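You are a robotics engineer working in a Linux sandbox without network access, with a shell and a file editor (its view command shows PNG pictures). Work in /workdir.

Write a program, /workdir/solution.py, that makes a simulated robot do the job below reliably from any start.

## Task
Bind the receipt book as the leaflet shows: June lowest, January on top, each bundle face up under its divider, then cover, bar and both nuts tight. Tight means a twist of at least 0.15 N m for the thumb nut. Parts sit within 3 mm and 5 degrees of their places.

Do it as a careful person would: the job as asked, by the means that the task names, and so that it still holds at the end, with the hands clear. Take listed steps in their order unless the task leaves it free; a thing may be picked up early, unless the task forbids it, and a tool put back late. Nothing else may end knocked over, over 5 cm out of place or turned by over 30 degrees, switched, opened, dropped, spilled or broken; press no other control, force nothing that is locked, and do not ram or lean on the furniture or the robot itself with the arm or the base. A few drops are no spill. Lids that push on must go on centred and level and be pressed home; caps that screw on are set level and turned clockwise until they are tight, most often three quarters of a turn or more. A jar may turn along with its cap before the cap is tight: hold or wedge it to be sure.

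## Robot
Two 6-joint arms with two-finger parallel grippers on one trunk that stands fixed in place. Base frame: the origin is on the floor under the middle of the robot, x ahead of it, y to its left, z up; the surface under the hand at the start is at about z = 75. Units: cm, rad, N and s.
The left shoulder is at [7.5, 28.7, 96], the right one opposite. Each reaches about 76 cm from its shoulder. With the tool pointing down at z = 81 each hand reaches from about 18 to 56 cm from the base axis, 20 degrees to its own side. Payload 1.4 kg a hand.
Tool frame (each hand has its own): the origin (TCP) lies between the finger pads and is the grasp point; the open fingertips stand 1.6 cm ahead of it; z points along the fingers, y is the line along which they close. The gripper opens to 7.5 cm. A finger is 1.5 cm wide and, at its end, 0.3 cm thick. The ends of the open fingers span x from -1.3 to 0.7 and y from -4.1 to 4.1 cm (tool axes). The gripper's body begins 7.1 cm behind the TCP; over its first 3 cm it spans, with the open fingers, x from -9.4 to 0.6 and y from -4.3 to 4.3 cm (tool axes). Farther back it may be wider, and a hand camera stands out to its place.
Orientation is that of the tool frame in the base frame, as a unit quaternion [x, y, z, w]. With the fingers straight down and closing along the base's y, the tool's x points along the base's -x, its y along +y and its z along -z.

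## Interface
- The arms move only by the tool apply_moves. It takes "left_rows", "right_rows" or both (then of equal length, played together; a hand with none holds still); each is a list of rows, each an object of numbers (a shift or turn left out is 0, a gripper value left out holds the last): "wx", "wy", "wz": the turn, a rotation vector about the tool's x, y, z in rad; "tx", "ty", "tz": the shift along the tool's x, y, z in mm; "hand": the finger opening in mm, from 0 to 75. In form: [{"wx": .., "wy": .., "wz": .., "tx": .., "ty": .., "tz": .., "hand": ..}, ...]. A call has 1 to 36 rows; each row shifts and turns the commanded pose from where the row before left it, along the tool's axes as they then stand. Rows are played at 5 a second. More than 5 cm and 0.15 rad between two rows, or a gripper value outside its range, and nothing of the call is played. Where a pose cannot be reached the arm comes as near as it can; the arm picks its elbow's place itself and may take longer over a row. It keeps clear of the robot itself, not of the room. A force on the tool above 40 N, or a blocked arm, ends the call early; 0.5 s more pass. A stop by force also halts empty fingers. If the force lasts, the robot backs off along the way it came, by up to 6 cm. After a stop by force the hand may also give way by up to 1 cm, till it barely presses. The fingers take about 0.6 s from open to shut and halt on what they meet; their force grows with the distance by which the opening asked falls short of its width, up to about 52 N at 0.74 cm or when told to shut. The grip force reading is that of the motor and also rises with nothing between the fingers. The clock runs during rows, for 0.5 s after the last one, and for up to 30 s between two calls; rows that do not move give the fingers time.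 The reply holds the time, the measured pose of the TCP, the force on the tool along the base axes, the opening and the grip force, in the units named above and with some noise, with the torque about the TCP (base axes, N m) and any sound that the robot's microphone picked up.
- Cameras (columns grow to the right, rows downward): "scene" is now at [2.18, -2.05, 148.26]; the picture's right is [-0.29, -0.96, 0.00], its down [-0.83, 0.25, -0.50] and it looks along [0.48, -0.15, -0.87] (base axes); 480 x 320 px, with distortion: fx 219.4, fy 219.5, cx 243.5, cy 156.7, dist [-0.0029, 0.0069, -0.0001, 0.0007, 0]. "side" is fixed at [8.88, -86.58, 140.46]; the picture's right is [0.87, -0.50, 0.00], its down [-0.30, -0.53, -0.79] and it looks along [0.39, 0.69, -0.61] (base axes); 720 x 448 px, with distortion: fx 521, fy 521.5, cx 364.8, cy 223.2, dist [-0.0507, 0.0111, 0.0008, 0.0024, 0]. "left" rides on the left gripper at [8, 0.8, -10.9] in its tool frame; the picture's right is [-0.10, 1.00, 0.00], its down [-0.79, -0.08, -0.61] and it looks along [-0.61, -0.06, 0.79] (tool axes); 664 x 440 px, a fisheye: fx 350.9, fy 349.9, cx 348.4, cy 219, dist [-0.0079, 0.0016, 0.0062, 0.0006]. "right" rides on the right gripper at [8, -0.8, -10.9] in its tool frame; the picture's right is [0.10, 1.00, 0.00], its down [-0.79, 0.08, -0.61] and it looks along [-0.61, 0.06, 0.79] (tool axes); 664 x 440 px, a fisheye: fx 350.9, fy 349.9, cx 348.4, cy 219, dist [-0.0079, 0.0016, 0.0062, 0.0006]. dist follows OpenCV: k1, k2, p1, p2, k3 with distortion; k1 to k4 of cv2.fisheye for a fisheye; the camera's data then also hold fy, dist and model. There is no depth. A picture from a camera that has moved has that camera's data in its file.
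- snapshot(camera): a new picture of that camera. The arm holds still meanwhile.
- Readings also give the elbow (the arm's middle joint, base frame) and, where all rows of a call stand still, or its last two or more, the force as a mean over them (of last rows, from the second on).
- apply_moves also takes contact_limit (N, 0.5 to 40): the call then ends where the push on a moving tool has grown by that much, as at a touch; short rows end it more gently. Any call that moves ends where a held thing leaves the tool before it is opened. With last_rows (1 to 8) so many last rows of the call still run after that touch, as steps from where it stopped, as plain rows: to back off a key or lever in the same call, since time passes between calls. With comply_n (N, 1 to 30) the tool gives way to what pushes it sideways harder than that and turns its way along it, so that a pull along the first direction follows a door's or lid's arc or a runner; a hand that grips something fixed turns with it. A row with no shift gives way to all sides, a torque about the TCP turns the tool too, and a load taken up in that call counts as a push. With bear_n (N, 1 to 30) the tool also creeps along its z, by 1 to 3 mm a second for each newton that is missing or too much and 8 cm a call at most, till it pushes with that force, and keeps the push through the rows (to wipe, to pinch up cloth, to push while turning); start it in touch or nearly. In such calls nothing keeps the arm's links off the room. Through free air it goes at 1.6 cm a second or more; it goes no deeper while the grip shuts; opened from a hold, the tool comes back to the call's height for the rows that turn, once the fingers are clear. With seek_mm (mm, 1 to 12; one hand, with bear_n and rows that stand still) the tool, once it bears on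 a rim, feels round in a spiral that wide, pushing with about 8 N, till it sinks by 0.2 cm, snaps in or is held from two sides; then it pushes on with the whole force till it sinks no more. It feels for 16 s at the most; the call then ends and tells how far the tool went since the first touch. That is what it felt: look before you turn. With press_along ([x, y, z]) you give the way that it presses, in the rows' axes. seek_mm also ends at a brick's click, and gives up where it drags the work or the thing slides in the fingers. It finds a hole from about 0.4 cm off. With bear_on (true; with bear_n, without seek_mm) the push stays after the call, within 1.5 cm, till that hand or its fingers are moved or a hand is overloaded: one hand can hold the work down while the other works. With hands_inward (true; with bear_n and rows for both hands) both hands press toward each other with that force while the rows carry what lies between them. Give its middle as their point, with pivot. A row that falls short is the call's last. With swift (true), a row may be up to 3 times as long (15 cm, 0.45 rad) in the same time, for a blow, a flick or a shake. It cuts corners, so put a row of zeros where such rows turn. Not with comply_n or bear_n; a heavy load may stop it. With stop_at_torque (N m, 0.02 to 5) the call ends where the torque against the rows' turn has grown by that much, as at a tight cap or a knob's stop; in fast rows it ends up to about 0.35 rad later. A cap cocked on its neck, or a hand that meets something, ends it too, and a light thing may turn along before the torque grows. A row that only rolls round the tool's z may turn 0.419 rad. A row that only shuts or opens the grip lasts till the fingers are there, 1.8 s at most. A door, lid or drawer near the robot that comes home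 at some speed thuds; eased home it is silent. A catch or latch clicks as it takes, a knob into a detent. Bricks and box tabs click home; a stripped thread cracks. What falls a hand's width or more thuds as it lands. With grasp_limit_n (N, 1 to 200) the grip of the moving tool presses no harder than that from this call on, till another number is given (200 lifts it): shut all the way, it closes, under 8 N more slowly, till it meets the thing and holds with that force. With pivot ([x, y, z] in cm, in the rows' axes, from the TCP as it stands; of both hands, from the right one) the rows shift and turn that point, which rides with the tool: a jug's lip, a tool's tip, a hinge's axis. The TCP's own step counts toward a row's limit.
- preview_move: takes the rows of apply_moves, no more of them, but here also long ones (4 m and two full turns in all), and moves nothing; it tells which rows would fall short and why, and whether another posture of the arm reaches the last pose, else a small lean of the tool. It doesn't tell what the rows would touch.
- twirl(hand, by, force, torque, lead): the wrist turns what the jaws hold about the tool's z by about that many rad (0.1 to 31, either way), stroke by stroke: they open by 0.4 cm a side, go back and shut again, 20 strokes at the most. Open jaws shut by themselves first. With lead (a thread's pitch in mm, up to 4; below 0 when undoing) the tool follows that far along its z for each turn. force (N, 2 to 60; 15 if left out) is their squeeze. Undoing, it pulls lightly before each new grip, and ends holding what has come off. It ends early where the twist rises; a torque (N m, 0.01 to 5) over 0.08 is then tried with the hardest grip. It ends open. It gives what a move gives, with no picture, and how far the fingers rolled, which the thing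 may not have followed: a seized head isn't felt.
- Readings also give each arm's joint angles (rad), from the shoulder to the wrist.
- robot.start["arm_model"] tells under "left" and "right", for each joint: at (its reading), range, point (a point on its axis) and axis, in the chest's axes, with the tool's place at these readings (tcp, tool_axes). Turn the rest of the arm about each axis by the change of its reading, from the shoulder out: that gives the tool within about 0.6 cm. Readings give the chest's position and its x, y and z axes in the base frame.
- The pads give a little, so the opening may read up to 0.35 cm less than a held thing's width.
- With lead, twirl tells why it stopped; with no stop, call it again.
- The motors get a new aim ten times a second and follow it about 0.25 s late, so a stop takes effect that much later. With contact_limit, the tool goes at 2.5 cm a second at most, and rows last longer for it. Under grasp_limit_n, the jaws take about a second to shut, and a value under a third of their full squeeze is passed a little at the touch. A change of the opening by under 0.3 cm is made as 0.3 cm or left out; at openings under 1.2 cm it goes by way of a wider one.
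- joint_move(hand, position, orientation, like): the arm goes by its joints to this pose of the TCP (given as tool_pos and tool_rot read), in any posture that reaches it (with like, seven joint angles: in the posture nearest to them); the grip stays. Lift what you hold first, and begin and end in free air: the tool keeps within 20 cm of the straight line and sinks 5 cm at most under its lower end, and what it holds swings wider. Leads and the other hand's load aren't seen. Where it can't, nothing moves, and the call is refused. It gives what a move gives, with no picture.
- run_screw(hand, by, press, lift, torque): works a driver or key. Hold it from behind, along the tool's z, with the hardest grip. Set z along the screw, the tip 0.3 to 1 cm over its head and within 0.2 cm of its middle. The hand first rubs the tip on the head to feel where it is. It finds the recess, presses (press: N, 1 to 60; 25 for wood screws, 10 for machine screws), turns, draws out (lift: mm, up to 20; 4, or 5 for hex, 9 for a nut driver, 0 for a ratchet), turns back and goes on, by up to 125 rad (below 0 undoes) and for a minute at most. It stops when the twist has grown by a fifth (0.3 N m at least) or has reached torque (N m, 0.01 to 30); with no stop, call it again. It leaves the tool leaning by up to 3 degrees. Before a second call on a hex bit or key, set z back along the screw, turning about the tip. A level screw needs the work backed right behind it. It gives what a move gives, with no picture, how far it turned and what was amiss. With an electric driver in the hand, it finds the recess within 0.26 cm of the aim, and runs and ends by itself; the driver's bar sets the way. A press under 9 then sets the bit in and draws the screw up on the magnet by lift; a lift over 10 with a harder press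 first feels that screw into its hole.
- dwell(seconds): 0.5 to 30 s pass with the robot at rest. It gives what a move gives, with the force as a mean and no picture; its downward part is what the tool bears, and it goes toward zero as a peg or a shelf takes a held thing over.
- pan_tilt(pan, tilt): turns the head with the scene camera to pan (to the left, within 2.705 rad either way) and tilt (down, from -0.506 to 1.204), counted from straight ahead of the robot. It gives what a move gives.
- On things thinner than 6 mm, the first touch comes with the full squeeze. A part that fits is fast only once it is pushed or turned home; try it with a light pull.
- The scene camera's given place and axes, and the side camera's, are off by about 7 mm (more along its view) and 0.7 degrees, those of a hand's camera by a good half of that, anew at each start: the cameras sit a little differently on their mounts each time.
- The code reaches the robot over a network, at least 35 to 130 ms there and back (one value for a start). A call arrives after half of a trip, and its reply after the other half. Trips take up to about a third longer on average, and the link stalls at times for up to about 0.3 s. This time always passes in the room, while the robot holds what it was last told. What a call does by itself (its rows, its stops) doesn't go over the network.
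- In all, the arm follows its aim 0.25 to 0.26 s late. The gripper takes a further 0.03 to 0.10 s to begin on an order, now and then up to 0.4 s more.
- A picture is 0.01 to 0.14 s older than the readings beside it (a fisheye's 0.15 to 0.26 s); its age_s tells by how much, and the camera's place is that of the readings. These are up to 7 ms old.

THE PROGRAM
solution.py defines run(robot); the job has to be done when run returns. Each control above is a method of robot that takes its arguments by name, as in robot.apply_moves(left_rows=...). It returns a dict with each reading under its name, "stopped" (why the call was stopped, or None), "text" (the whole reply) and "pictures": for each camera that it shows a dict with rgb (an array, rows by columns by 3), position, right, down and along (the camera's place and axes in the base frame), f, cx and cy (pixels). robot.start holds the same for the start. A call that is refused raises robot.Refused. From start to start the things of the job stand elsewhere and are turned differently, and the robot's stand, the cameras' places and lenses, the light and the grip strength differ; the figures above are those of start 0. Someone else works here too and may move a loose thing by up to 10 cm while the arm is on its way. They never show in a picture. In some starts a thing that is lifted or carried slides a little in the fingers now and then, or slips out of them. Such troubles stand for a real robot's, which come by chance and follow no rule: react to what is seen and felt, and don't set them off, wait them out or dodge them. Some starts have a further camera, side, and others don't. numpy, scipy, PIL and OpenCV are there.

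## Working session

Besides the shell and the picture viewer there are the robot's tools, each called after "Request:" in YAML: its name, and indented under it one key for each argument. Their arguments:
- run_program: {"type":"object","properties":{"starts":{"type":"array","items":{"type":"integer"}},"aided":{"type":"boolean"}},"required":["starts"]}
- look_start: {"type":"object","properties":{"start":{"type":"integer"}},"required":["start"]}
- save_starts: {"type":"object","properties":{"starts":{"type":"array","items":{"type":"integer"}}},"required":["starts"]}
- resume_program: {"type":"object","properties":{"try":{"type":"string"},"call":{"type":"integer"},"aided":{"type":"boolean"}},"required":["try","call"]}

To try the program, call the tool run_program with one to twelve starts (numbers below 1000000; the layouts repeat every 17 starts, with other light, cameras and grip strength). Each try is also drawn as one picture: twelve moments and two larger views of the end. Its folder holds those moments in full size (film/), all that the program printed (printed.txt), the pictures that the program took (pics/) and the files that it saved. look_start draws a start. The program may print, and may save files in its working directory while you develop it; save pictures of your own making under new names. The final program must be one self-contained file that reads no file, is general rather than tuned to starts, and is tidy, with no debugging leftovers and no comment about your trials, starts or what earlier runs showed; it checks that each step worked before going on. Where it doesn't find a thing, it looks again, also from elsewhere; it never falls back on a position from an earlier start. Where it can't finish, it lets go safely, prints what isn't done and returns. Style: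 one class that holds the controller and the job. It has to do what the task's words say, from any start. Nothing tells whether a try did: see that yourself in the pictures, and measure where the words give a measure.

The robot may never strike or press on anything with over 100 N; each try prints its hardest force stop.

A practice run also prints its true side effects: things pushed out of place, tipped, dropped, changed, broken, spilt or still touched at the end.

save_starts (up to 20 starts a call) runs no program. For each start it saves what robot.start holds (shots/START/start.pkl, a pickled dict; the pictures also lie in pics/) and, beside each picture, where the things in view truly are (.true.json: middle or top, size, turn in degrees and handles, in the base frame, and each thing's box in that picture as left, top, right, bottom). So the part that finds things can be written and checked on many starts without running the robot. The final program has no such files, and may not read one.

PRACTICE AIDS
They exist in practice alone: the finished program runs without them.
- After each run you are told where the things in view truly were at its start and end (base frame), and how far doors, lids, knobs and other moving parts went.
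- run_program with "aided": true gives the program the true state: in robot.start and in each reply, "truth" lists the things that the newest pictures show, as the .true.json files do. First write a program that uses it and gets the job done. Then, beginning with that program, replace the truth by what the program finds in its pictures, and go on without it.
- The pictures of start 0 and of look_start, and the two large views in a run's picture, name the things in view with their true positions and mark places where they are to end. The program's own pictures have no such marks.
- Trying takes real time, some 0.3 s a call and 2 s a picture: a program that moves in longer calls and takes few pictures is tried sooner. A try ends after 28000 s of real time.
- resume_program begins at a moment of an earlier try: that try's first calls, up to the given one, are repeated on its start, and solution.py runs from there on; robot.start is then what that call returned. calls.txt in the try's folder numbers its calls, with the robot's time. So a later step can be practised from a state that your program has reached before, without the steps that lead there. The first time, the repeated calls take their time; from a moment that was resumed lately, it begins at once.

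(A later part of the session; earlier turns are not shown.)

Request:
run_program:
  starts: [100,101,102,103,104,105,106,107,108,109,110,111]
  aided: false

```text
start 100: the program ran to its end; ended at 1532 s after 911 calls; force stops 0; side effects: none; picture: runs/021_start100/film.png
truly, at the start (base frame, cm): posted back board middle [40.5, -12.0, 79.7], turned -90.0 degrees; purple receipt bundle middle [28.3, 8.2, 77.1], turned -90.0 degrees; purple divider middle [44.6, -33.3, 76.8], turned -90.0 degrees; blue receipt bundle middle [44.7, -0.3, 77.1], turned -90.0 degrees; blue divider middle [28.2, -24.9, 76.8], turned -90.0 degrees; green receipt bundle middle [28.4, 16.6, 77.1], turned -90.0 degrees; green divider middle [44.6, -41.7, 76.8], turned -90.0 degrees; yellow receipt bundle middle [44.8, 16.5, 77.1], turned -90.0 degrees; yellow divider middle [28.2, -41.7, 76.8], turned -90.0 degrees; orange receipt bundle middle [28.3, -0.2, 77.1], turned -90.0 degrees; orange divider middle [44.6, -24.9, 76.8], turned -90.0 degrees; pink receipt bundle middle [44.7, 8.1, 77.1], turned -90.0 degrees; pink divider middle [28.2, -33.3, 76.8], turned -90.0 degrees; book cover middle [45.2, -50.1, 76.9], turned -90.0 degrees; press bar middle [28.8, -50.1, 76.9], turned -90.0 degrees; thumb nut middle [31.6, 25.0, 76.6], turned -90.0 degrees
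truly, at the end (base frame, cm): posted back board middle [40.1, -12.1, 79.7], turned -93.0 degrees; purple receipt bundle middle [40.7, -12.2, 76.2], turned -93.0 degrees; purple divider middle [40.0, -12.2, 76.8], turned -93.0 degrees; blue receipt bundle middle [40.7, -12.1, 77.3], turned -93.0 degrees; blue divider middle [40.0, -12.2, 77.8], turned -93.0 degrees; green receipt bundle middle [40.7, -12.2, 78.4], turned -92.0 degrees; green divider middle [40.0, -12.1, 78.9], turned -93.0 degrees; yellow receipt bundle middle [40.7, -12.1, 79.4], turned -92.0 degrees; yellow divider middle [40.0, -12.1, 79.9], turned -92.0 degrees; orange receipt bundle middle [40.7, -12.2, 80.4], turned -92.0 degrees; orange divider middle [40.0, -12.1, 81.0], turned -93.0 degrees; pink receipt bundle middle [40.7, -12.1, 81.5], turned -93.0 degrees; pink divider middle [40.1, -12.1, 82.1], turned -93.0 degrees; book cover middle [40.6, -12.2, 82.4], turned -93.0 degrees; press bar middle [40.7, -10.3, 82.8], turned -93.0 degrees; thumb nut middle [44.7, -10.6, 83.8], turned 142.0 degrees

start 101: the program ran to its end; ended at 1574 s after 929 calls; force stops 0; side effects: none; picture: runs/021_start101/film.png
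truly, at the start (base frame, cm): posted back board middle [45.5, 3.0, 79.7], turned -90.0 degrees; purple receipt bundle middle [33.5, 23.4, 77.1], turned -88.0 degrees; purple divider middle [49.6, -18.3, 76.8], turned -90.0 degrees; blue receipt bundle middle [50.2, 15.6, 77.1], turned -88.0 degrees; blue divider middle [33.2, -9.9, 76.8], turned -90.0 degrees; green receipt bundle middle [33.2, 31.8, 77.1], turned -88.0 degrees; green divider middle [49.6, -26.7, 76.8], turned -90.0 degrees; yellow receipt bundle middle [49.6, 32.4, 77.1], turned -88.0 degrees; yellow divider middle [33.2, -26.7, 76.8], turned -90.0 degrees; orange receipt bundle middle [33.8, 15.0, 77.1], turned -88.0 degrees; orange divider middle [49.6, -9.9, 76.8], turned -90.0 degrees; pink receipt bundle middle [49.9, 24.0, 77.1], turned -88.0 degrees; pink divider middle [33.2, -18.3, 76.8], turned -90.0 degrees; book cover middle [50.2, -35.1, 76.9], turned -90.0 degrees; press bar middle [33.8, -35.1, 76.9], turned -90.0 degrees; thumb nut middle [36.1, 40.3, 76.6], turned -88.0 degrees
truly, at the end (base frame, cm): posted back board middle [45.5, 2.8, 79.7], turned -90.0 degrees; purple receipt bundle middle [45.9, 2.7, 76.2], turned -89.0 degrees; purple divider middle [45.4, 2.8, 76.8], turned -90.0 degrees; blue receipt bundle middle [45.9, 2.7, 77.3], turned -90.0 degrees; blue divider middle [45.3, 2.8, 77.8], turned -90.0 degrees; green receipt bundle middle [46.0, 2.8, 78.3], turned -90.0 degrees; green divider middle [45.4, 2.8, 78.9], turned -90.0 degrees; yellow receipt bundle middle [45.9, 2.8, 79.4], turned -90.0 degrees; yellow divider middle [45.4, 2.8, 79.9], turned -90.0 degrees; orange receipt bundle middle [45.9, 2.8, 80.4], turned -90.0 degrees; orange divider middle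 [45.5, 2.7, 81.0], turned -90.0 degrees; pink receipt bundle middle [45.9, 2.8, 81.5], turned -90.0 degrees; pink divider middle [45.3, 2.7, 82.1], turned -90.0 degrees; book cover middle [45.9, 2.8, 82.4], turned -90.0 degrees; press bar middle [45.9, 4.6, 82.8], turned -90.0 degrees; thumb nut middle [49.9, 4.6, 83.8], turned -106.0 degrees

start 102: the program ran to its end; ended at 1833 s after 1038 calls; force stops 0; side effects: none; picture: runs/021_start102/film.png
truly, at the start (base frame, cm): posted back board middle [50.5, -12.0, 79.7], turned -90.0 degrees; purple receipt bundle middle [39.2, 9.9, 77.1], turned -93.0 degrees; purple divider middle [54.6, -33.3, 76.8], turned -90.0 degrees; blue receipt bundle middle [55.1, 0.7, 77.1], turned -93.0 degrees; blue divider middle [38.2, -24.9, 76.8], turned -90.0 degrees; green receipt bundle middle [39.6, 18.3, 77.1], turned -93.0 degrees; green divider middle [54.6, -41.7, 76.8], turned -90.0 degrees; yellow receipt bundle middle [56.0, 17.4, 77.1], turned -93.0 degrees; yellow divider middle [38.2, -41.7, 76.8], turned -90.0 degrees; orange receipt bundle middle [38.8, 1.5, 77.1], turned -93.0 degrees; orange divider middle [54.6, -24.9, 76.8], turned -90.0 degrees; pink receipt bundle middle [55.5, 9.1, 77.1], turned -93.0 degrees; pink divider middle [38.2, -33.3, 76.8], turned -90.0 degrees; book cover middle [55.2, -50.1, 76.9], turned -90.0 degrees; press bar middle [38.8, -50.1, 76.9], turned -90.0 degrees; thumb nut middle [43.2, 26.5, 76.6], turned -93.0 degrees
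truly, at the end (base frame, cm): posted back board middle [50.3, -11.6, 79.7], turned -94.0 degrees; purple receipt bundle middle [50.9, -11.6, 76.2], turned -93.0 degrees; purple divider middle [50.3, -11.7, 76.8], turned -93.0 degrees; blue receipt bundle middle [50.9, -11.7, 77.3], turned -93.0 degrees; blue divider middle [50.2, -11.6, 77.8], turned -93.0 degrees; green receipt bundle middle [50.9, -11.7, 78.3], turned -93.0 degrees; green divider middle [50.3, -11.7, 78.9], turned -93.0 degrees; yellow receipt bundle middle [50.9, -11.7, 79.4], turned -93.0 degrees; yellow divider middle [50.2, -11.7, 79.9], turned -93.0 degrees; orange receipt bundle middle [50.9, -11.7, 80.4], turned -93.0 degrees; orange divider middle [50.2, -11.7, 81.0], turned -93.0 degrees; pink receipt bundle middle [50.8, -11.7, 81.5], turned -93.0 degrees; pink divider middle [50.2, -11.7, 82.1], turned -93.0 degrees; book cover middle [50.8, -11.7, 82.4], turned -94.0 degrees; press bar middle [51.0, -9.9, 82.8], turned -93.0 degrees; thumb nut middle [54.9, -10.2, 83.8], turned -154.0 degrees
Starting over with the June bundle: the right hand was stopped: stopped in row 5 (right hand): the held thing left the tool; the commanded pose is now the measured one.

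start 103: the program ran to its end; ended at 526 s after 284 calls; force stops 0; side effects: none; picture: runs/021_start103/film.png
truly, at the start (base frame, cm): posted back board middle [50.5, -17.0, 79.7], turned -90.0 degrees; purple receipt bundle middle [37.7, 3.6, 77.1], turned -91.0 degrees; purple divider middle [54.6, -38.3, 76.8], turned -90.0 degrees; blue receipt bundle middle [53.9, -5.1, 77.1], turned -91.0 degrees; blue divider middle [38.2, -29.9, 76.8], turned -90.0 degrees; green receipt bundle middle [37.8, 12.0, 77.1], turned -91.0 degrees; green divider middle [54.6, -46.7, 76.8], turned -90.0 degrees; yellow receipt bundle middle [54.2, 11.7, 77.1], turned -91.0 degrees; yellow divider middle [38.2, -46.7, 76.8], turned -90.0 degrees; orange receipt bundle middle [37.5, -4.8, 77.1], turned -91.0 degrees; orange divider middle [54.6, -29.9, 76.8], turned -90.0 degrees; pink receipt bundle middle [54.1, 3.3, 77.1], turned -91.0 degrees; pink divider middle [38.2, -38.3, 76.8], turned -90.0 degrees; book cover middle [55.2, -55.1, 76.9], turned -90.0 degrees; press bar middle [38.8, -55.1, 76.9], turned -90.0 degrees; thumb nut middle [41.2, 20.3, 76.6], turned -91.0 degrees
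truly, at the end (base frame, cm): posted back board middle [50.5, -17.0, 79.7], turned -90.0 degrees; purple receipt bundle middle [51.1, -16.9, 76.2], turned -90.0 degrees; purple divider middle [50.8, -21.6, 76.1], turned 90.0 degrees; blue receipt bundle middle [53.9, -5.1, 77.1], turned -91.0 degrees; blue divider middle [38.2, -29.9, 76.8], turned -90.0 degrees; green receipt bundle middle [37.8, 12.0, 77.1], turned -91.0 degrees; green divider middle [54.6, -46.7, 76.8], turned -90.0 degrees; yellow receipt bundle middle [54.2, 11.7, 77.1], turned -91.0 degrees; yellow divider middle [38.2, -46.7, 76.8], turned -90.0 degrees; orange receipt bundle middle [37.5, -4.8, 77.1], turned -91.0 degrees; orange divider middle [54.6, -29.9, 76.8], turned -90.0 degrees; pink receipt bundle middle [54.1, 3.3, 77.1], turned -91.0 degrees; pink divider middle [38.2, -38.3, 76.8], turned -90.0 degrees; book cover middle [55.2, -55.1, 76.9], turned -90.0 degrees; press bar middle [38.8, -55.1, 76.9], turned -90.0 degrees; thumb nut middle [41.2, 20.3, 76.6], turned -91.0 degrees
Starting over with the June divider: the right hand was stopped: stopped in row 8 (right hand): the held thing left the tool; the commanded pose is now the measured one.
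Stopped: the June divider was not found. Not done: June divider, May bundle, May divider, April bundle, April divider, March bundle, March divider, February bundle, February divider, January bundle, January divider, cover, bar, far nut, near nut.

start 104: the program ran to its end; ended at 1588 s after 938 calls; force stops 0; side effects: none; picture: runs/021_start104/film.png
truly, at the start (base frame, cm): posted back board middle [40.5, -7.0, 79.7], turned -90.0 degrees; purple receipt bundle middle [28.0, 13.9, 77.1], turned -90.0 degrees; purple divider middle [44.6, -28.3, 76.8], turned -90.0 degrees; blue receipt bundle middle [44.4, 5.4, 77.1], turned -90.0 degrees; blue divider middle [28.2, -19.9, 76.8], turned -90.0 degrees; green receipt bundle middle [28.0, 22.3, 77.1], turned -90.0 degrees; green divider middle [44.6, -36.7, 76.8], turned -90.0 degrees; yellow receipt bundle middle [44.4, 22.2, 77.1], turned -90.0 degrees; yellow divider middle [28.2, -36.7, 76.8], turned -90.0 degrees; orange receipt bundle middle [28.0, 5.5, 77.1], turned -90.0 degrees; orange divider middle [44.6, -19.9, 76.8], turned -90.0 degrees; pink receipt bundle middle [44.4, 13.8, 77.1], turned -90.0 degrees; pink divider middle [28.2, -28.3, 76.8], turned -90.0 degrees; book cover middle [45.2, -45.1, 76.9], turned -90.0 degrees; press bar middle [28.8, -45.1, 76.9], turned -90.0 degrees; thumb nut middle [31.3, 30.7, 76.6], turned -90.0 degrees
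truly, at the end (base frame, cm): posted back board middle [40.3, -7.0, 79.7], turned -91.0 degrees; purple receipt bundle middle [40.8, -7.0, 76.2], turned -91.0 degrees; purple divider middle [40.1, -7.0, 76.8], turned -91.0 degrees; blue receipt bundle middle [40.7, -7.0, 77.3], turned -91.0 degrees; blue divider middle [40.2, -6.9, 77.8], turned -91.0 degrees; green receipt bundle middle [40.8, -6.9, 78.3], turned -91.0 degrees; green divider middle [40.2, -6.9, 78.9], turned -91.0 degrees; yellow receipt bundle middle [40.9, -7.0, 79.4], turned -91.0 degrees; yellow divider middle [40.2, -6.9, 79.9], turned -91.0 degrees; orange receipt bundle middle [40.8, -7.0, 80.4], turned -91.0 degrees; orange divider middle [40.2, -7.0, 81.0], turned -91.0 degrees; pink receipt bundle middle [40.8, -7.0, 81.5], turned -91.0 degrees; pink divider middle [40.3, -6.9, 82.1], turned -91.0 degrees; book cover middle [40.8, -7.0, 82.4], turned -91.0 degrees; press bar middle [40.8, -5.1, 82.8], turned -91.0 degrees; thumb nut middle [36.9, -5.1, 83.8], turned 118.0 degrees

start 105: the program ran to its end; ended at 1927 s after 1191 calls; force stops 0; side effects: none; picture: runs/021_start105/film.png
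truly, at the start (base frame, cm): posted back board middle [45.5, -7.0, 79.7], turned -90.0 degrees; purple receipt bundle middle [33.8, 14.3, 77.1], turned -90.0 degrees; purple divider middle [49.6, -28.3, 76.8], turned -90.0 degrees; blue receipt bundle middle [50.2, 5.9, 77.1], turned -90.0 degrees; blue divider middle [33.2, -19.9, 76.8], turned -90.0 degrees; green receipt bundle middle [33.8, 22.7, 77.1], turned -90.0 degrees; green divider middle [49.6, -36.7, 76.8], turned -90.0 degrees; yellow receipt bundle middle [50.2, 22.7, 77.1], turned -90.0 degrees; yellow divider middle [33.2, -36.7, 76.8], turned -90.0 degrees; orange receipt bundle middle [33.8, 5.9, 77.1], turned -90.0 degrees; orange divider middle [49.6, -19.9, 76.8], turned -90.0 degrees; pink receipt bundle middle [50.2, 14.3, 77.1], turned -90.0 degrees; pink divider middle [33.2, -28.3, 76.8], turned -90.0 degrees; book cover middle [50.2, -45.1, 76.9], turned -90.0 degrees; press bar middle [33.8, -45.1, 76.9], turned -90.0 degrees; thumb nut middle [37.0, 31.1, 76.6], turned -90.0 degrees
truly, at the end (base frame, cm): posted back board middle [45.4, -7.0, 79.7], turned -92.0 degrees; purple receipt bundle middle [45.8, -6.9, 76.2], turned -92.0 degrees; purple divider middle [45.3, -7.0, 76.8], turned -92.0 degrees; blue receipt bundle middle [45.9, -6.9, 77.3], turned -92.0 degrees; blue divider middle [45.3, -7.0, 77.8], turned -92.0 degrees; green receipt bundle middle [45.9, -6.9, 78.3], turned -92.0 degrees; green divider middle [45.3, -7.0, 78.9], turned -92.0 degrees; yellow receipt bundle middle [45.9, -6.9, 79.4], turned -92.0 degrees; yellow divider middle [45.3, -7.0, 79.9], turned -92.0 degrees; orange receipt bundle middle [45.9, -6.9, 80.5], turned -92.0 degrees; orange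 divider middle [45.3, -7.0, 81.0], turned -92.0 degrees; pink receipt bundle middle [45.9, -6.9, 81.6], turned -92.0 degrees; pink divider middle [45.3, -6.9, 82.1], turned -93.0 degrees; book cover middle [45.9, -6.9, 82.4], turned -92.0 degrees; press bar middle [45.9, -5.1, 82.8], turned -92.0 degrees; thumb nut middle [49.9, -5.3, 83.8], turned 178.0 degrees
Starting over with the bar: the right hand was stopped: stopped in row 5 (right hand): the held thing left the tool; the commanded pose is now the measured one.
Starting over with the far nut: the far nut does not sit right in the fingers.
Starting over with the far nut: the far nut does not sit right in the fingers.
Starting over with the near nut: the left hand was stopped: stopped in row 9 (left hand): the held thing left the tool; the commanded pose is now the measured one.

start 106: the program ran to its end; ended at 1582 s after 923 calls; force stops 0; side effects: none; picture: runs/021_start106/film.png
truly, at the start (base frame, cm): posted back board middle [40.5, -7.0, 79.7], turned -90.0 degrees; purple receipt bundle middle [29.6, 13.6, 77.1], turned -89.0 degrees; purple divider middle [44.6, -28.3, 76.8], turned -90.0 degrees; blue receipt bundle middle [46.2, 5.5, 77.1], turned -89.0 degrees; blue divider middle [28.2, -19.9, 76.8], turned -90.0 degrees; green receipt bundle middle [29.5, 22.0, 77.1], turned -89.0 degrees; green divider middle [44.6, -36.7, 76.8], turned -90.0 degrees; yellow receipt bundle middle [45.9, 22.3, 77.1], turned -89.0 degrees; yellow divider middle [28.2, -36.7, 76.8], turned -90.0 degrees; orange receipt bundle middle [29.8, 5.2, 77.1], turned -89.0 degrees; orange divider middle [44.6, -19.9, 76.8], turned -90.0 degrees; pink receipt bundle middle [46.0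, 13.9, 77.1], turned -89.0 degrees; pink divider middle [28.2, -28.3, 76.8], turned -90.0 degrees; book cover middle [45.2, -45.1, 76.9], turned -90.0 degrees; press bar middle [28.8, -45.1, 76.9], turned -90.0 degrees; thumb nut middle [32.5, 30.5, 76.6], turned -89.0 degrees
truly, at the end (base frame, cm): posted back board middle [40.3, -7.1, 79.7], turned -92.0 degrees; purple receipt bundle middle [40.9, -7.0, 76.2], turned -92.0 degrees; purple divider middle [40.2, -7.0, 76.8], turned -92.0 degrees; blue receipt bundle middle [40.8, -7.1, 77.3], turned -92.0 degrees; blue divider middle [40.2, -7.1, 77.8], turned -91.0 degrees; green receipt bundle middle [40.7, -7.1, 78.3], turned -91.0 degrees; green divider middle [40.2, -7.1, 78.9], turned -91.0 degrees; yellow receipt bundle middle [40.7, -7.2, 79.4], turned -91.0 degrees; yellow divider middle [40.1, -7.1, 79.9], turned -91.0 degrees; orange receipt bundle middle [40.8, -7.1, 80.4], turned -91.0 degrees; orange divider middle [40.2, -7.1, 81.0], turned -91.0 degrees; pink receipt bundle middle [40.7, -7.1, 81.5], turned -92.0 degrees; pink divider middle [40.1, -7.1, 82.1], turned -92.0 degrees; book cover middle [40.8, -7.2, 82.4], turned -92.0 degrees; press bar middle [40.9, -5.3, 82.8], turned -92.0 degrees; thumb nut middle [36.8, -5.2, 83.8], turned 126.0 degrees
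Starting over with the January divider: the right hand was stopped: stopped in row 1 (right hand): the held thing left the tool; the commanded pose is now the measured one.

start 107: the program ran to its end; ended at 637 s after 405 calls; force stops 0; side effects: none; picture: runs/021_start107/film.png
truly, at the start (base frame, cm): posted back board middle [45.5, -17.0, 79.7], turned -90.0 degrees; purple receipt bundle middle [33.4, 4.1, 77.1], turned -90.0 degrees; purple divider middle [49.6, -38.3, 76.8], turned -90.0 degrees; blue receipt bundle middle [49.8, -4.4, 77.1], turned -90.0 degrees; blue divider middle [33.2, -29.9, 76.8], turned -90.0 degrees; green receipt bundle middle [33.4, 12.5, 77.1], turned -90.0 degrees; green divider middle [49.6, -46.7, 76.8], turned -90.0 degrees; yellow receipt bundle middle [49.8, 12.4, 77.1], turned -90.0 degrees; yellow divider middle [33.2, -46.7, 76.8], turned -90.0 degrees; orange receipt bundle middle [33.4, -4.3, 77.1], turned -90.0 degrees; orange divider middle [49.6, -29.9, 76.8], turned -90.0 degrees; pink receipt bundle middle [49.8, 4.0, 77.1], turned -90.0 degrees; pink divider middle [33.2, -38.3, 76.8], turned -90.0 degrees; book cover middle [50.2, -55.1, 76.9], turned -90.0 degrees; press bar middle [33.8, -55.1, 76.9], turned -90.0 degrees; thumb nut middle [36.6, 20.8, 76.6], turned -90.0 degrees
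truly, at the end (base frame, cm): posted back board middle [45.5, -17.0, 79.7], turned -90.0 degrees; purple receipt bundle middle [45.9, -16.9, 76.2], turned -90.0 degrees; purple divider middle [45.3, -17.1, 76.8], turned -90.0 degrees; blue receipt bundle middle [45.9, -16.9, 77.3], turned -90.0 degrees; blue divider middle [45.3, -17.0, 77.9], turned -90.0 degrees; green receipt bundle middle [46.0, -17.0, 78.4], turned -90.0 degrees; green divider middle [45.4, -17.1, 79.0], turned -90.0 degrees; yellow receipt bundle middle [49.9, 7.9, 77.6], turned -90.0 degrees; yellow divider middle [33.2, -46.7, 76.8], turned -90.0 degrees; orange receipt bundle middle [33.4, -4.3, 77.1], turned -90.0 degrees; orange divider middle [49.6, -29.9, 76.8], turned -90.0 degrees; pink receipt bundle middle [49.8, 4.0, 77.1], turned -90.0 degrees; pink divider middle [33.2, -38.3, 76.8], turned -90.0 degrees; book cover middle [50.2, -55.1, 76.9], turned -90.0 degrees; press bar middle [33.8, -55.1, 76.9], turned -90.0 degrees; thumb nut middle [36.6, 20.8, 76.6], turned -90.0 degrees
Starting over with the March bundle: the left hand was stopped: stopped in row 6 (left hand): the held thing left the tool; the commanded pose is now the measured one.
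Stopped: the March bundle was not found. Not done: March bundle, March divider, February bundle, February divider, January bundle, January divider, cover, bar, far nut, near nut.

start 108: the program ran to its end; ended at 1707 s after 998 calls; force stops 0; side effects: none; picture: runs/021_start108/film.png
truly, at the start (base frame, cm): posted back board middle [40.5, -7.0, 79.7], turned -90.0 degrees; purple receipt bundle middle [27.7, 14.3, 77.1], turned -87.0 degrees; purple divider middle [44.6, -28.3, 76.8], turned -90.0 degrees; blue receipt bundle middle [44.4, 6.6, 77.1], turned -87.0 degrees; blue divider middle [28.2, -19.9, 76.8], turned -90.0 degrees; green receipt bundle middle [27.3, 22.7, 77.1], turned -87.0 degrees; green divider middle [44.6, -36.7, 76.8], turned -90.0 degrees; yellow receipt bundle middle [43.7, 23.4, 77.1], turned -87.0 degrees; yellow divider middle [28.2, -36.7, 76.8], turned -90.0 degrees; orange receipt bundle middle [28.0, 5.9, 77.1], turned -87.0 degrees; orange divider middle [44.6, -19.9, 76.8], turned -90.0 degrees; pink receipt bundle middle [44.0, 15.0, 77.1], turned -87.0 degrees; pink divider middle [28.2, -28.3, 76.8], turned -90.0 degrees; book cover middle [45.2, -45.1, 76.9], turned -90.0 degrees; press bar middle [28.8, -45.1, 76.9], turned -90.0 degrees; thumb nut middle [30.1, 31.2, 76.6], turned -87.0 degrees
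truly, at the end (base frame, cm): posted back board middle [40.5, -6.9, 79.7], turned -92.0 degrees; purple receipt bundle middle [40.9, -6.9, 76.2], turned -91.0 degrees; purple divider middle [40.4, -6.9, 76.8], turned -91.0 degrees; blue receipt bundle middle [41.1, -6.9, 77.3], turned -91.0 degrees; blue divider middle [40.5, -7.0, 77.8], turned -91.0 degrees; green receipt bundle middle [41.1, -7.0, 78.3], turned -91.0 degrees; green divider middle [40.5, -7.0, 78.9], turned -91.0 degrees; yellow receipt bundle middle [41.1, -7.0, 79.4], turned -92.0 degrees; yellow divider middle [40.4, -7.0, 79.9], turned -91.0 degrees; orange receipt bundle middle [41.0, -6.9, 80.4], turned -92.0 degrees; orange divider middle [40.4, -7.0, 81.0], turned -92.0 degrees; pink receipt bundle middle [41.0, -7.0, 81.5], turned -92.0 degrees; pink divider middle [40.4, -7.0, 82.1], turned -92.0 degrees; book cover middle [41.0, -6.9, 82.4], turned -91.0 degrees; press bar middle [41.0, -5.1, 82.8], turned -91.0 degrees; thumb nut middle [45.0, -5.3, 83.8], turned -65.0 degrees
Starting over with the June bundle: the left hand was stopped: stopped in row 7 (left hand): the held thing left the tool; the commanded pose is now the measured one.
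Starting over with the January bundle: the left hand was stopped: stopped in row 7 (left hand): the held thing left the tool; the commanded pose is now the measured one.
Starting over with the cover: the right hand was stopped: stopped in row 7 (right hand): the held thing left the tool; the commanded pose is now the measured one.

start 109: the program ran to its end; ended at 1591 s after 930 calls; force stops 0; side effects: none; picture: runs/021_start109/film.png
truly, at the start (base frame, cm): posted back board middle [35.5, -2.0, 79.7], turned -90.0 degrees; purple receipt bundle middle [23.6, 18.7, 77.1], turned -90.0 degrees; purple divider middle [39.6, -23.3, 76.8], turned -90.0 degrees; blue receipt bundle middle [39.9, 10.2, 77.1], turned -90.0 degrees; blue divider middle [23.2, -14.9, 76.8], turned -90.0 degrees; green receipt bundle middle [23.6, 27.1, 77.1], turned -90.0 degrees; green divider middle [39.6, -31.7, 76.8], turned -90.0 degrees; yellow receipt bundle middle [40.0, 27.0, 77.1], turned -90.0 degrees; yellow divider middle [23.2, -31.7, 76.8], turned -90.0 degrees; orange receipt bundle middle [23.5, 10.3, 77.1], turned -90.0 degrees; orange divider middle [39.6, -14.9, 76.8], turned -90.0 degrees; pink receipt bundle middle [40.0, 18.6, 77.1], turned -90.0 degrees; pink divider middle [23.2, -23.3, 76.8], turned -90.0 degrees; book cover middle [40.2, -40.1, 76.9], turned -90.0 degrees; press bar middle [23.8, -40.1, 76.9], turned -90.0 degrees; thumb nut middle [26.9, 35.5, 76.6], turned -90.0 degrees
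truly, at the end (base frame, cm): posted back board middle [35.2, -2.0, 79.7], turned -93.0 degrees; purple receipt bundle middle [35.7, -2.0, 76.2], turned -93.0 degrees; purple divider middle [35.0, -2.0, 76.8], turned -93.0 degrees; blue receipt bundle middle [35.7, -2.0, 77.3], turned -92.0 degrees; blue divider middle [35.0, -1.9, 77.8], turned -93.0 degrees; green receipt bundle middle [35.7, -2.0, 78.3], turned -93.0 degrees; green divider middle [35.1, -2.0, 78.9], turned -93.0 degrees; yellow receipt bundle middle [35.7, -2.0, 79.4], turned -93.0 degrees; yellow divider middle [35.1, -2.0, 79.9], turned -93.0 degrees; orange receipt bundle middle [35.7, -2.1, 80.4], turned -93.0 degrees; orange divider middle [35.1, -2.0, 81.0], turned -93.0 degrees; pink receipt bundle middle [35.6, -2.1, 81.5], turned -93.0 degrees; pink divider middle [35.0, -2.1, 82.1], turned -93.0 degrees; book cover middle [35.6, -2.1, 82.4], turned -93.0 degrees; press bar middle [35.8, -0.2, 82.8], turned -93.0 degrees; thumb nut middle [39.8, -0.4, 83.8], turned -108.0 degrees

start 110: the program ran to its end; ended at 949 s after 675 calls; force stops 0; side effects: none; picture: runs/021_start110/film.png
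truly, at the start (base frame, cm): posted back board middle [40.5, 3.0, 79.7], turned -90.0 degrees; purple receipt bundle middle [28.2, 25.7, 77.1], turned -95.0 degrees; purple divider middle [44.6, -18.3, 76.8], turned -90.0 degrees; blue receipt bundle middle [43.8, 15.9, 77.1], turned -95.0 degrees; blue divider middle [28.2, -9.9, 76.8], turned -90.0 degrees; green receipt bundle middle [28.9, 34.1, 77.1], turned -95.0 degrees; green divider middle [44.6, -26.7, 76.8], turned -90.0 degrees; yellow receipt bundle middle [45.3, 32.6, 77.1], turned -95.0 degrees; yellow divider middle [28.2, -26.7, 76.8], turned -90.0 degrees; orange receipt bundle middle [27.4, 17.3, 77.1], turned -95.0 degrees; orange divider middle [44.6, -9.9, 76.8], turned -90.0 degrees; pink receipt bundle middle [44.5, 24.2, 77.1], turned -95.0 degrees; pink divider middle [28.2, -18.3, 76.8], turned -90.0 degrees; book cover middle [45.2, -35.1, 76.9], turned -90.0 degrees; press bar middle [28.8, -35.1, 76.9], turned -90.0 degrees; thumb nut middle [32.9, 42.2, 76.6], turned -95.0 degrees
truly, at the end (base frame, cm): posted back board middle [40.5, 3.0, 79.7], turned -90.0 degrees; purple receipt bundle middle [41.0, 3.1, 76.2], turned -89.0 degrees; purple divider middle [40.5, 3.0, 76.8], turned -89.0 degrees; blue receipt bundle middle [41.0, 3.0, 77.3], turned -89.0 degrees; blue divider middle [40.5, 3.1, 77.9], turned -90.0 degrees; green receipt bundle middle [41.0, 3.1, 78.4], turned -89.0 degrees; green divider middle [40.4, 3.1, 79.0], turned -90.0 degrees; yellow receipt bundle middle [41.0, 3.0, 79.5], turned -89.0 degrees; yellow divider middle [40.4, 3.0, 80.1], turned -90.0 degrees; orange receipt bundle middle [41.0, 3.0, 80.6], turned -90.0 degrees; orange divider middle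 [40.5, 3.0, 81.2], turned -90.0 degrees; pink receipt bundle middle [41.0, 3.0, 81.7], turned -91.0 degrees; pink divider middle [40.4, 3.1, 82.3], turned -90.0 degrees; book cover middle [41.0, 3.0, 82.6], turned -89.0 degrees; press bar middle [41.0, 4.9, 83.0], turned -90.0 degrees; thumb nut middle [32.9, 42.2, 76.6], turned -95.0 degrees
Starting over with the February bundle: the left hand was stopped: stopped in row 5 (left hand): the held thing left the tool; the commanded pose is now the measured one.
Starting over with the far nut: the left hand was stopped: stopped in row 8 (left hand): the held thing left the tool; the commanded pose is now the measured one.
Stopped: the far nut is out of reach. Not done: far nut, near nut.

start 111: the program ran to its end; ended at 1707 s after 1039 calls; force stops 0; side effects: none; picture: runs/021_start111/film.png
truly, at the start (base frame, cm): posted back board middle [40.5, -2.0, 79.7], turned -90.0 degrees; purple receipt bundle middle [28.4, 18.5, 77.1], turned -91.0 degrees; purple divider middle [44.6, -23.3, 76.8], turned -90.0 degrees; blue receipt bundle middle [44.7, 9.7, 77.1], turned -91.0 degrees; blue divider middle [28.2, -14.9, 76.8], turned -90.0 degrees; green receipt bundle middle [28.6, 26.9, 77.1], turned -91.0 degrees; green divider middle [44.6, -31.7, 76.8], turned -90.0 degrees; yellow receipt bundle middle [45.0, 26.5, 77.1], turned -91.0 degrees; yellow divider middle [28.2, -31.7, 76.8], turned -90.0 degrees; orange receipt bundle middle [28.3, 10.1, 77.1], turned -91.0 degrees; orange divider middle [44.6, -14.9, 76.8], turned -90.0 degrees; pink receipt bundle middle [44.8, 18.1, 77.1], turned -91.0 degrees; pink divider middle [28.2, -23.3, 76.8], turned -90.0 degrees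; book cover middle [45.2, -40.1, 76.9], turned -90.0 degrees; press bar middle [28.8, -40.1, 76.9], turned -90.0 degrees; thumb nut middle [32.0, 35.2, 76.6], turned -91.0 degrees
truly, at the end (base frame, cm): posted back board middle [40.3, -2.2, 79.7], turned -92.0 degrees; purple receipt bundle middle [40.8, -2.2, 76.2], turned -92.0 degrees; purple divider middle [40.2, -2.2, 76.8], turned -92.0 degrees; blue receipt bundle middle [40.9, -2.2, 77.3], turned -92.0 degrees; blue divider middle [40.1, -2.3, 77.8], turned -92.0 degrees; green receipt bundle middle [40.7, -2.2, 78.3], turned -92.0 degrees; green divider middle [40.2, -2.3, 78.9], turned -92.0 degrees; yellow receipt bundle middle [40.9, -2.2, 79.4], turned -92.0 degrees; yellow divider middle [40.2, -2.2, 79.9], turned -92.0 degrees; orange receipt bundle middle [40.9, -2.3, 80.4], turned -92.0 degrees; orange divider middle [40.3, -2.3, 81.0], turned -92.0 degrees; pink receipt bundle middle [40.9, -2.2, 81.5], turned -92.0 degrees; pink divider middle [40.3, -2.3, 82.1], turned -92.0 degrees; book cover middle [40.8, -2.3, 82.4], turned -92.0 degrees; press bar middle [40.9, -0.4, 82.8], turned -92.0 degrees; thumb nut middle [36.9, -0.3, 83.8], turned 106.0 degrees
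Starting over with the far nut: the left hand was stopped: stopped in row 11 (left hand): the held thing left the tool; the commanded pose is now the measured one.
Starting over with the far nut: the left hand was stopped: stopped in row 7 (left hand): the held thing left the tool; the commanded pose is now the measured one.
```

```bash
cd /workdir && cp solution.py bak/final_021.py; ls runs/021_start103 runs/021_start103/film; ls runs/021_start103/pics | wc -l; ls runs/021_start103/pics | head -80 | tr '\n' ' '; cat tools/ev.py tools/replay.py tools/ed.py
```

```text
runs/021_start103:
calls.txt
film
film.png
pics
printed.txt
solution.py

runs/021_start103/film:
00_0s.png
01_31s.png
02_55s.png
03_108s.png
04_129s.png
05_162s.png
06_192s.png
07_238s.png
08_280s.png
09_353s.png
10_421s.png
11_526s.png
138
000_left.json 000_left.png 000_right.json 000_right.png 000_scene.json 000_scene.png 000_side.json 000_side.png 004_right.json 004_right.png 008_right.json 008_right.png 011_right.json 011_right.png 015_right.json 015_right.png 018_right.json 018_right.png 022_right.json 022_right.png 025_right.json 025_right.png 029_right.json 029_right.png 032_right.json 032_right.png 037_left.json 037_left.png 041_left.json 041_left.png 044_left.json 044_left.png 048_left.json 048_left.png 051_left.json 051_left.png 055_left.json 055_left.png 058_left.json 058_left.png 062_left.json 062_left.png 065_left.json 065_left.png 070_right.json 070_right.png 074_right.json 074_right.png 087_right.json 087_right.png 100_right.json 100_right.png 110_right.json 110_right.png 113_right.json 113_right.png 126_right.json 126_right.png 142_right.json 142_right.png 157_right.json 157_right.png 169_right.json 169_right.png 181_right.json 181_right.png 184_right.json 184_right.png 188_right.json 188_right.png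 191_right.json 191_right.png 195_right.json 195_right.png 198_right.json 198_right.png 202_right.json 202_right.png 205_right.json 205_right.png import sys; sys.path.insert(0,'/workdir/tools')
from replay import *
G=code(); globals().update({k:v for k,v in G.items() if not k.startswith('__') and k not in('log','run')})
def events(run):
    F=Fake('/workdir/runs/'+run); EV=pickle.load(open(F.run+'/ev.pkl','rb'))
    for e in EV:
        if 'pose' in e:
            i=max(k for k in F.files if k<e['n']); (c,p),=F.rec[i][2]['pictures'].items()
            v=make_view(dict(p,rgb=cv2.imread(F.files[i])[...,::-1].copy())); v.pose=e['pose']; e['file']=F.files[i]
            e['view']=without(v,[carry(e['tool'],h) for h in gripper_hulls(e['gap'])]+[PLATE])
        yield e
import re
_F={}
def view_at(run,n):
    """view of the last snapshot at or before call n"""
    if run not in _F:
        F=Fake('/workdir/runs/'+run); _F[run]=F,pickle.load(open(sorted(glob.glob(F.run+'/state/*'))[-1],'rb'))
    F,st=_F[run]; i=max(k for k in F.files if k<n); (c,p),=F.rec[i][2]['pictures'].items(); arm=st['arms'][c=='right']; e=F.rec[i-1][2]
    a=np.array(e[c+'_joint angles'])[JOINTS]; P=read_pose(arm,a); P[:3,3]=e[c+'_tool_pos']; a=solve_angles(arm,P,a,read_pose,-.01)[0]
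    v=make_view(dict(p,rgb=cv2.imread(F.files[i])[...,::-1].copy())); T=true_pose(arm,a); v.pose=T@camera_mount(arm); v.tool=T; v.arm=arm; v.angles=a; v.truth=conv(F.rec[i][2].get('truth',[])); v.gap=e[c+'_finger_gap']
    return without(v,[carry(T,h) for h in gripper_hulls(v.gap)]+[PLATE])
def lines(run,pat): return [(int(re.match(r'\[(\d+)',l).group(1)),l.strip()) for l in open('/workdir/runs/%s/log.txt'%run) if re.search(pat,l) and l[0]=='[']
"""replay a run's replies offline: G,W = load(run)"""
import sys,os,pickle,glob,cv2,numpy as np
def code():
    G={'__name__':'sol'}
    t=''.join(open('/workdir/src/%s.py'%f).read() for f in('a_core','b_map','c_job','d_job','dev','hooks')); p='/tmp/all%d.py'%os.getpid(); open(p,'w').write(t); exec(compile(t,p,'exec'),G)
    return G
class Fake:
    class Refused(Exception): pass
    def __init__(s,run):
        s.run=run; s.start,s.rec=pickle.load(open(run+'/rec.pkl','rb')); s.i=0
        fs=sorted(glob.glob(run+'/pics/*.png'),key=lambda f:int(os.path.basename(f).split('_')[0]))
        idx=[i for i,r in enumerate(s.rec) if r[0]=='snapshot']; s.files=dict(zip(idx,fs[-len(idx):]))
        for c,p in s.start.get('pictures',{}).items():
            im=cv2.imread(run+'/pics/000_%s.png'%c)
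            if im is not None: p['rgb']=im[...,::-1].copy()
    def __getattr__(s,k):
        def call(**kw):
            while s.rec[s.i][0]!=k:
                if k!='snapshot':
                    if k=='preview_move': return {'stopped':None,'text':'every row is in reach','every row is in reach':''}
                    return s.lastmove
                s.i+=1
            d=dict(s.rec[s.i][2]); s.i+=1; d.setdefault('text','')
            d['pictures']={c:dict(p,rgb=cv2.imread(s.files[s.i-1])[...,::-1].copy()) for c,p in d['pictures'].items()}
            if k=='apply_moves': s.lastmove=d
            return d
        return call
def load(run):
    G=code(); G['LOG']=sys.stdout; G['W']=G['Wrap'](Fake('/workdir/runs/'+run)); G['checkpoint']=lambda *a:None
    return G,G['W']
def draw(v,fits,sc=1):
    im=v.rgb.copy(); im[v.clear==0]=im[v.clear==0]//4*3+np.uint8([0,0,50]); im=cv2.resize(im,None,fx=sc,fy=sc,interpolation=cv2.INTER_CUBIC)
    for f in fits:
        if f is None: continue
        for p,m,s in zip(f.pixels,f.matched,f.vis):
            if s: cv2.circle(im,tuple(np.int32((p+.5)*sc*8-4)),7,(0,255,0) if m else (255,0,0),-1,cv2.LINE_AA,3)
        cv2.putText(im,'%.2f'%f.quality,tuple(np.int32(f.pixels.mean(0)*sc-[15,0])),0,0.45,(0,90,255),2)
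    return np.ascontiguousarray(im[...,::-1])
def sheet(ims,nc,f):
    ims=list(ims)+[ims[0]*0]*(-len(ims)%nc); cv2.imwrite('/workdir/v/'+f,np.vstack([np.hstack(ims[i:i+nc]) for i in range(0,len(ims),nc)]))
class Ed:
    def __init__(s,f): s.f='/workdir/src/'+f; s.s=open(s.f).read()
    def __call__(s,a,b):
        assert s.s.count(a)==1,(s.s.count(a),a); s.s=s.s.replace(a,b); open(s.f,'w').write(s.s)
    def span(s,a,b,new):
        assert s.s.count(a)==1,(s.s.count(a),a); i=s.s.index(a); j=s.s.index(b,i+1) if b else len(s.s); s.s=s.s[:i]+new+s.s[j:]; open(s.f,'w').write(s.s)
```

View /workdir/runs/021_start103/film.png

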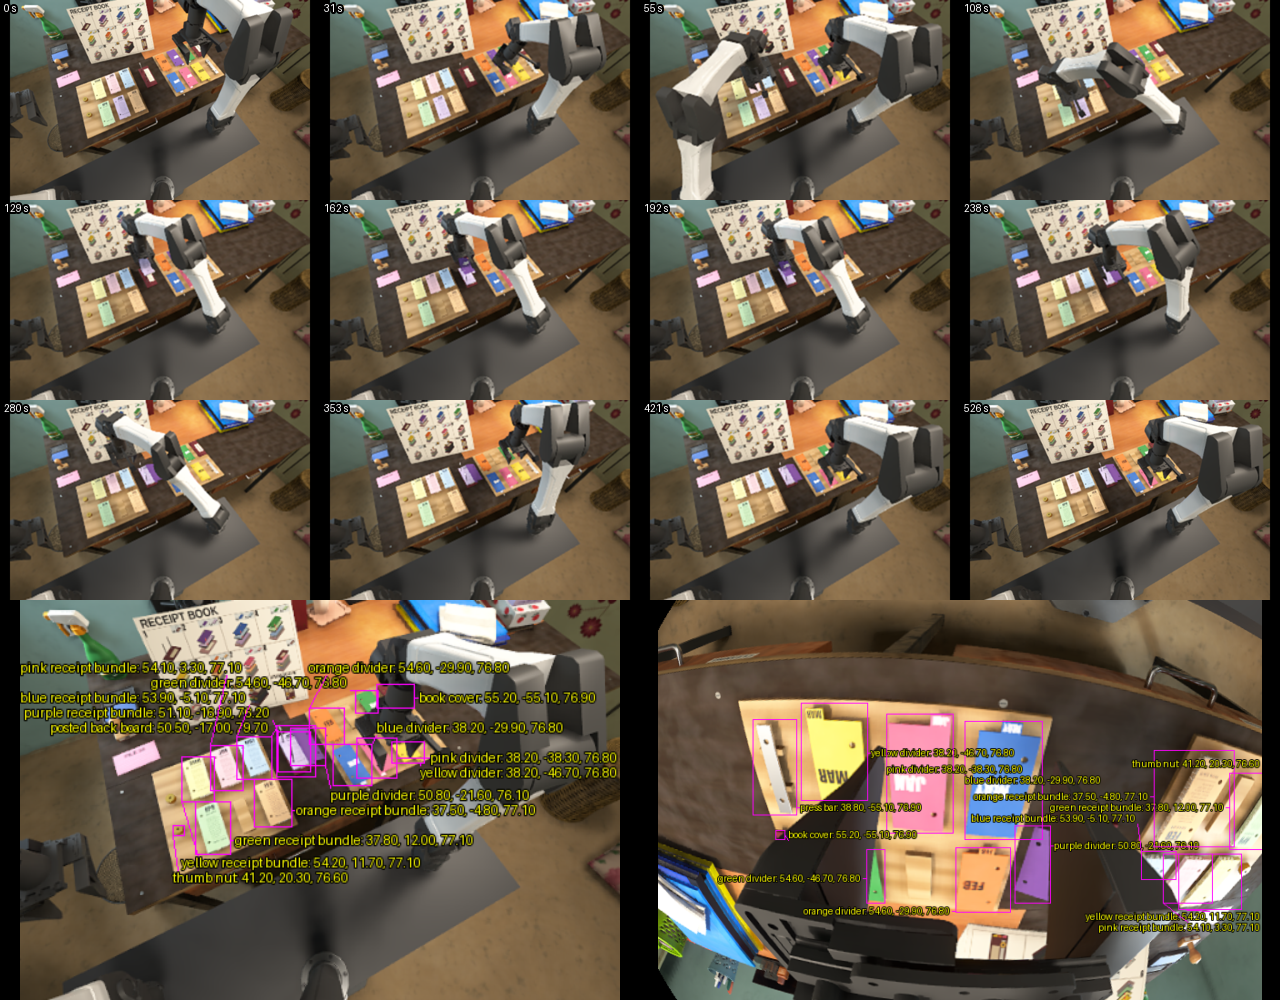

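```bash
cd /workdir && sed -n 125,146p runs/021_start103/calls.txt | cut -c1-220; for s in 107 110; do echo == $s; grep -n "left the tool" runs/021_start$s/calls.txt | cut -c1-200; ls runs/021_start$s/pics | grep png | tail -48 | tr '\n' ' '; done; cat tools/mont.py
```

```text
125 184.6 s apply_moves
126 185.6 s apply_moves
127 186.7 s apply_moves
128 187.7 s apply_moves
129 188.7 s apply_moves
130 189.7 s apply_moves
131 192.0 s apply_moves
132 194.2 s apply_moves
133 197.8 s apply_moves
134 199.1 s apply_moves
135 199.9 s apply_moves
136 200.0 s snapshot
137 201.0 s apply_moves
138 202.0 s apply_moves
139 203.0 s apply_moves
140 204.1 s apply_moves
141 206.3 s apply_moves
142 208.5 s apply_moves
143 212.1 s apply_moves
144 213.4 s apply_moves
145 214.2 s apply_moves
146 214.3 s snapshot
== 107
214_right.png 217_right.png 229_right.png 244_right.png 253_right.png 262_right.png 265_right.png 277_right.png 285_right.png 294_right.png 298_left.png 315_right.png 318_right.png 322_right.png 326_left.png 329_left.png 334_right.png 337_right.png 340_right.png 345_left.png 349_right.png 352_right.png 357_left.png 360_left.png 363_left.png 368_right.png 371_right.png 375_left.png 379_right.png 383_right.png 387_left.png 391_right.png 395_left.png 399_left.png 402_left.png 406_right.png 409_right.png 412_right.png 417_left.png 421_right.png 424_right.png 427_right.png 430_right.png 434_right.png 437_right.png 440_right.png 443_right.png 446_right.png == 110
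437_left.png 446_left.png 450_right.png 453_right.png 469_right.png 481_right.png 488_right.png 493_left.png 496_left.png 507_left.png 520_left.png 527_left.png 531_right.png 534_right.png 546_right.png 562_right.png 569_right.png 572_right.png 576_right.png 587_right.png 595_right.png 601_right.png 604_right.png 608_right.png 611_right.png 623_right.png 633_right.png 642_right.png 649_right.png 653_left.png 656_left.png 659_left.png 662_left.png 679_left.png 682_left.png 685_left.png 688_left.png 691_left.png 695_left.png 698_left.png 701_left.png 704_left.png 708_right.png 711_right.png 714_right.png 718_left.png 721_left.png 725_left.png import sys
from PIL import Image, ImageDraw
out=sys.argv[1]; nc=int(sys.argv[2]); sc=float(sys.argv[3]); fs=sys.argv[4:]
ims=[Image.open(f).convert('RGB') for f in fs]
w=int(max(i.width for i in ims)*sc);h=int(max(i.height for i in ims)*sc)
W=Image.new('RGB',(w*nc,h*((len(ims)+nc-1)//nc)))
for k,(i,f) in enumerate(zip(ims,fs)):
    i=i.resize((int(i.width*sc),int(i.height*sc)),Image.LANCZOS); ImageDraw.Draw(i).text((3,3),f.split('/')[-1],fill=(255,255,0))
    W.paste(i,(w*(k%nc),h*(k//nc)))
W.save(out)
```

```bash
cd /workdir && python tools/mont.py v/a.png 3 0.72 runs/021_start103/pics/{113,126,142,157,169,181}_right.png runs/021_start107/pics/{298_left,315_right,326_left}.png runs/021_start110/pics/{679,682,721}_left.png
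```

```text
(no output)
```

View /workdir/v/a.png

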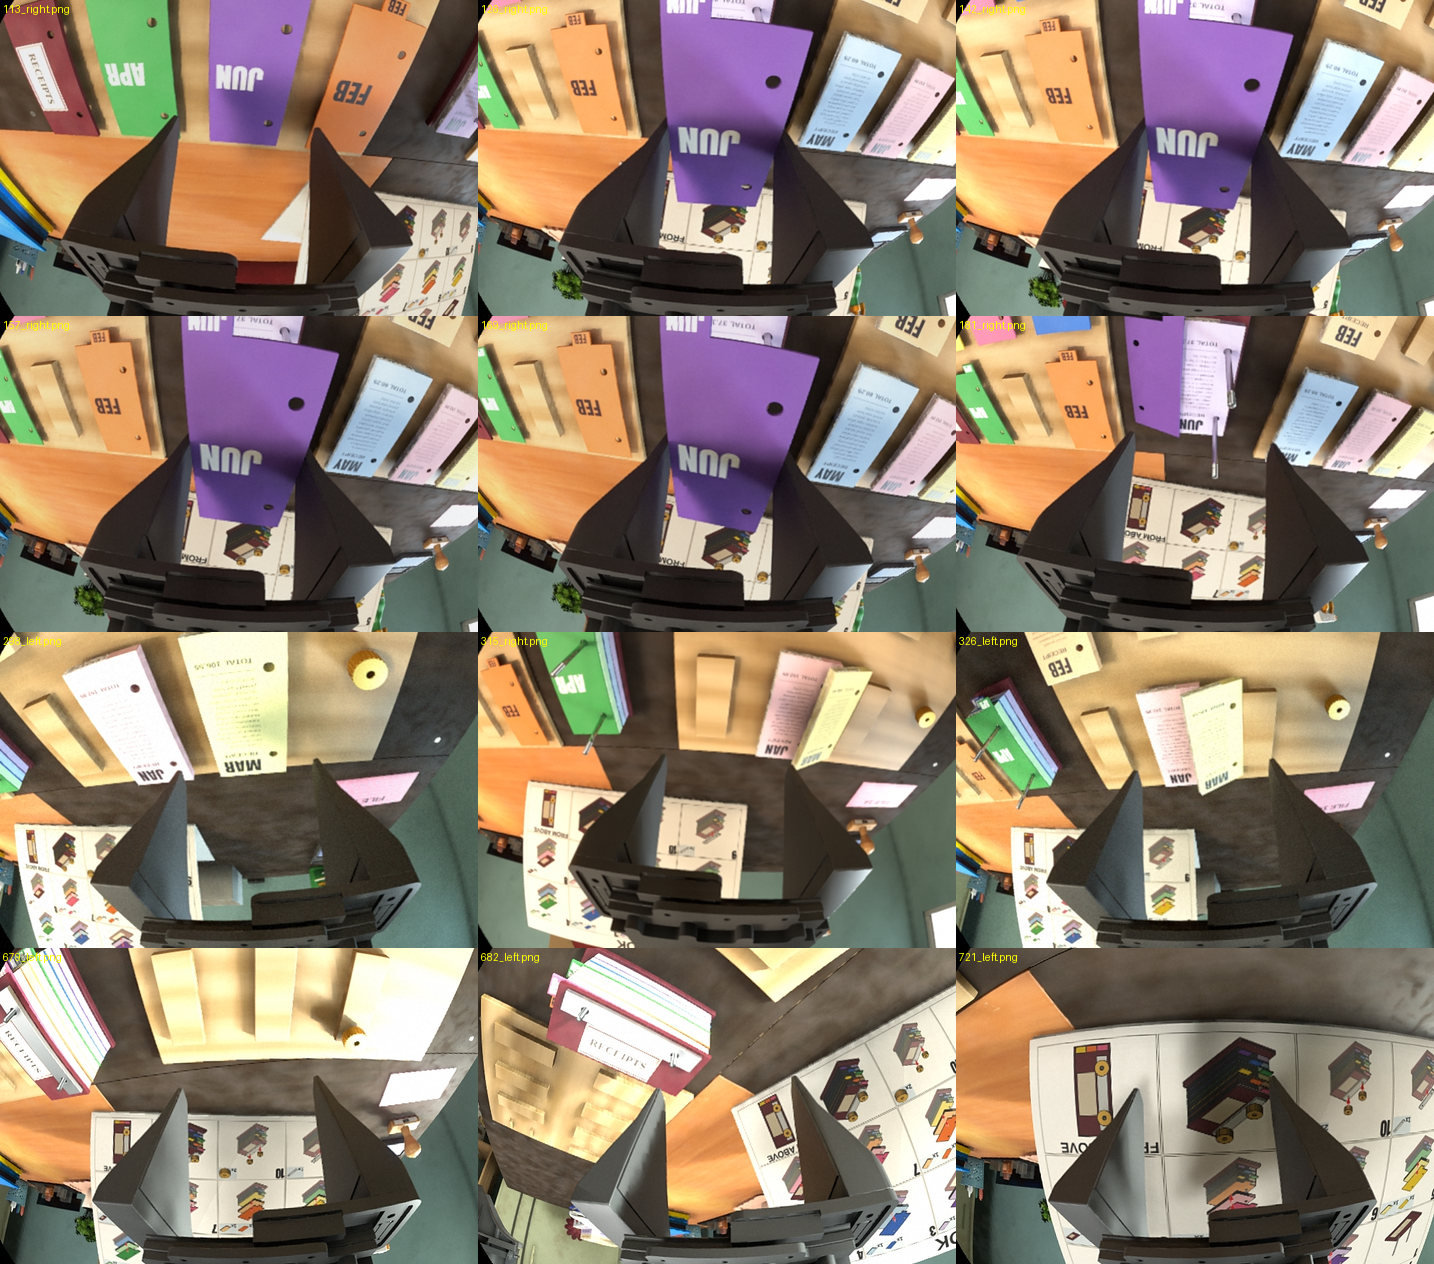

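Request:
save_starts:
  starts: [103,105,107,110]

```text
shots/103: start.pkl, pics/000_scene.true.json, pics/000_right.true.json, pics/000_left.true.json, pics/000_side.true.json
shots/105: start.pkl, pics/000_scene.true.json, pics/000_right.true.json, pics/000_left.true.json, pics/000_side.true.json
shots/107: start.pkl, pics/000_scene.true.json, pics/000_right.true.json, pics/000_left.true.json, pics/000_side.true.json
shots/110: start.pkl, pics/000_scene.true.json, pics/000_right.true.json, pics/000_left.true.json, pics/000_side.true.json
```

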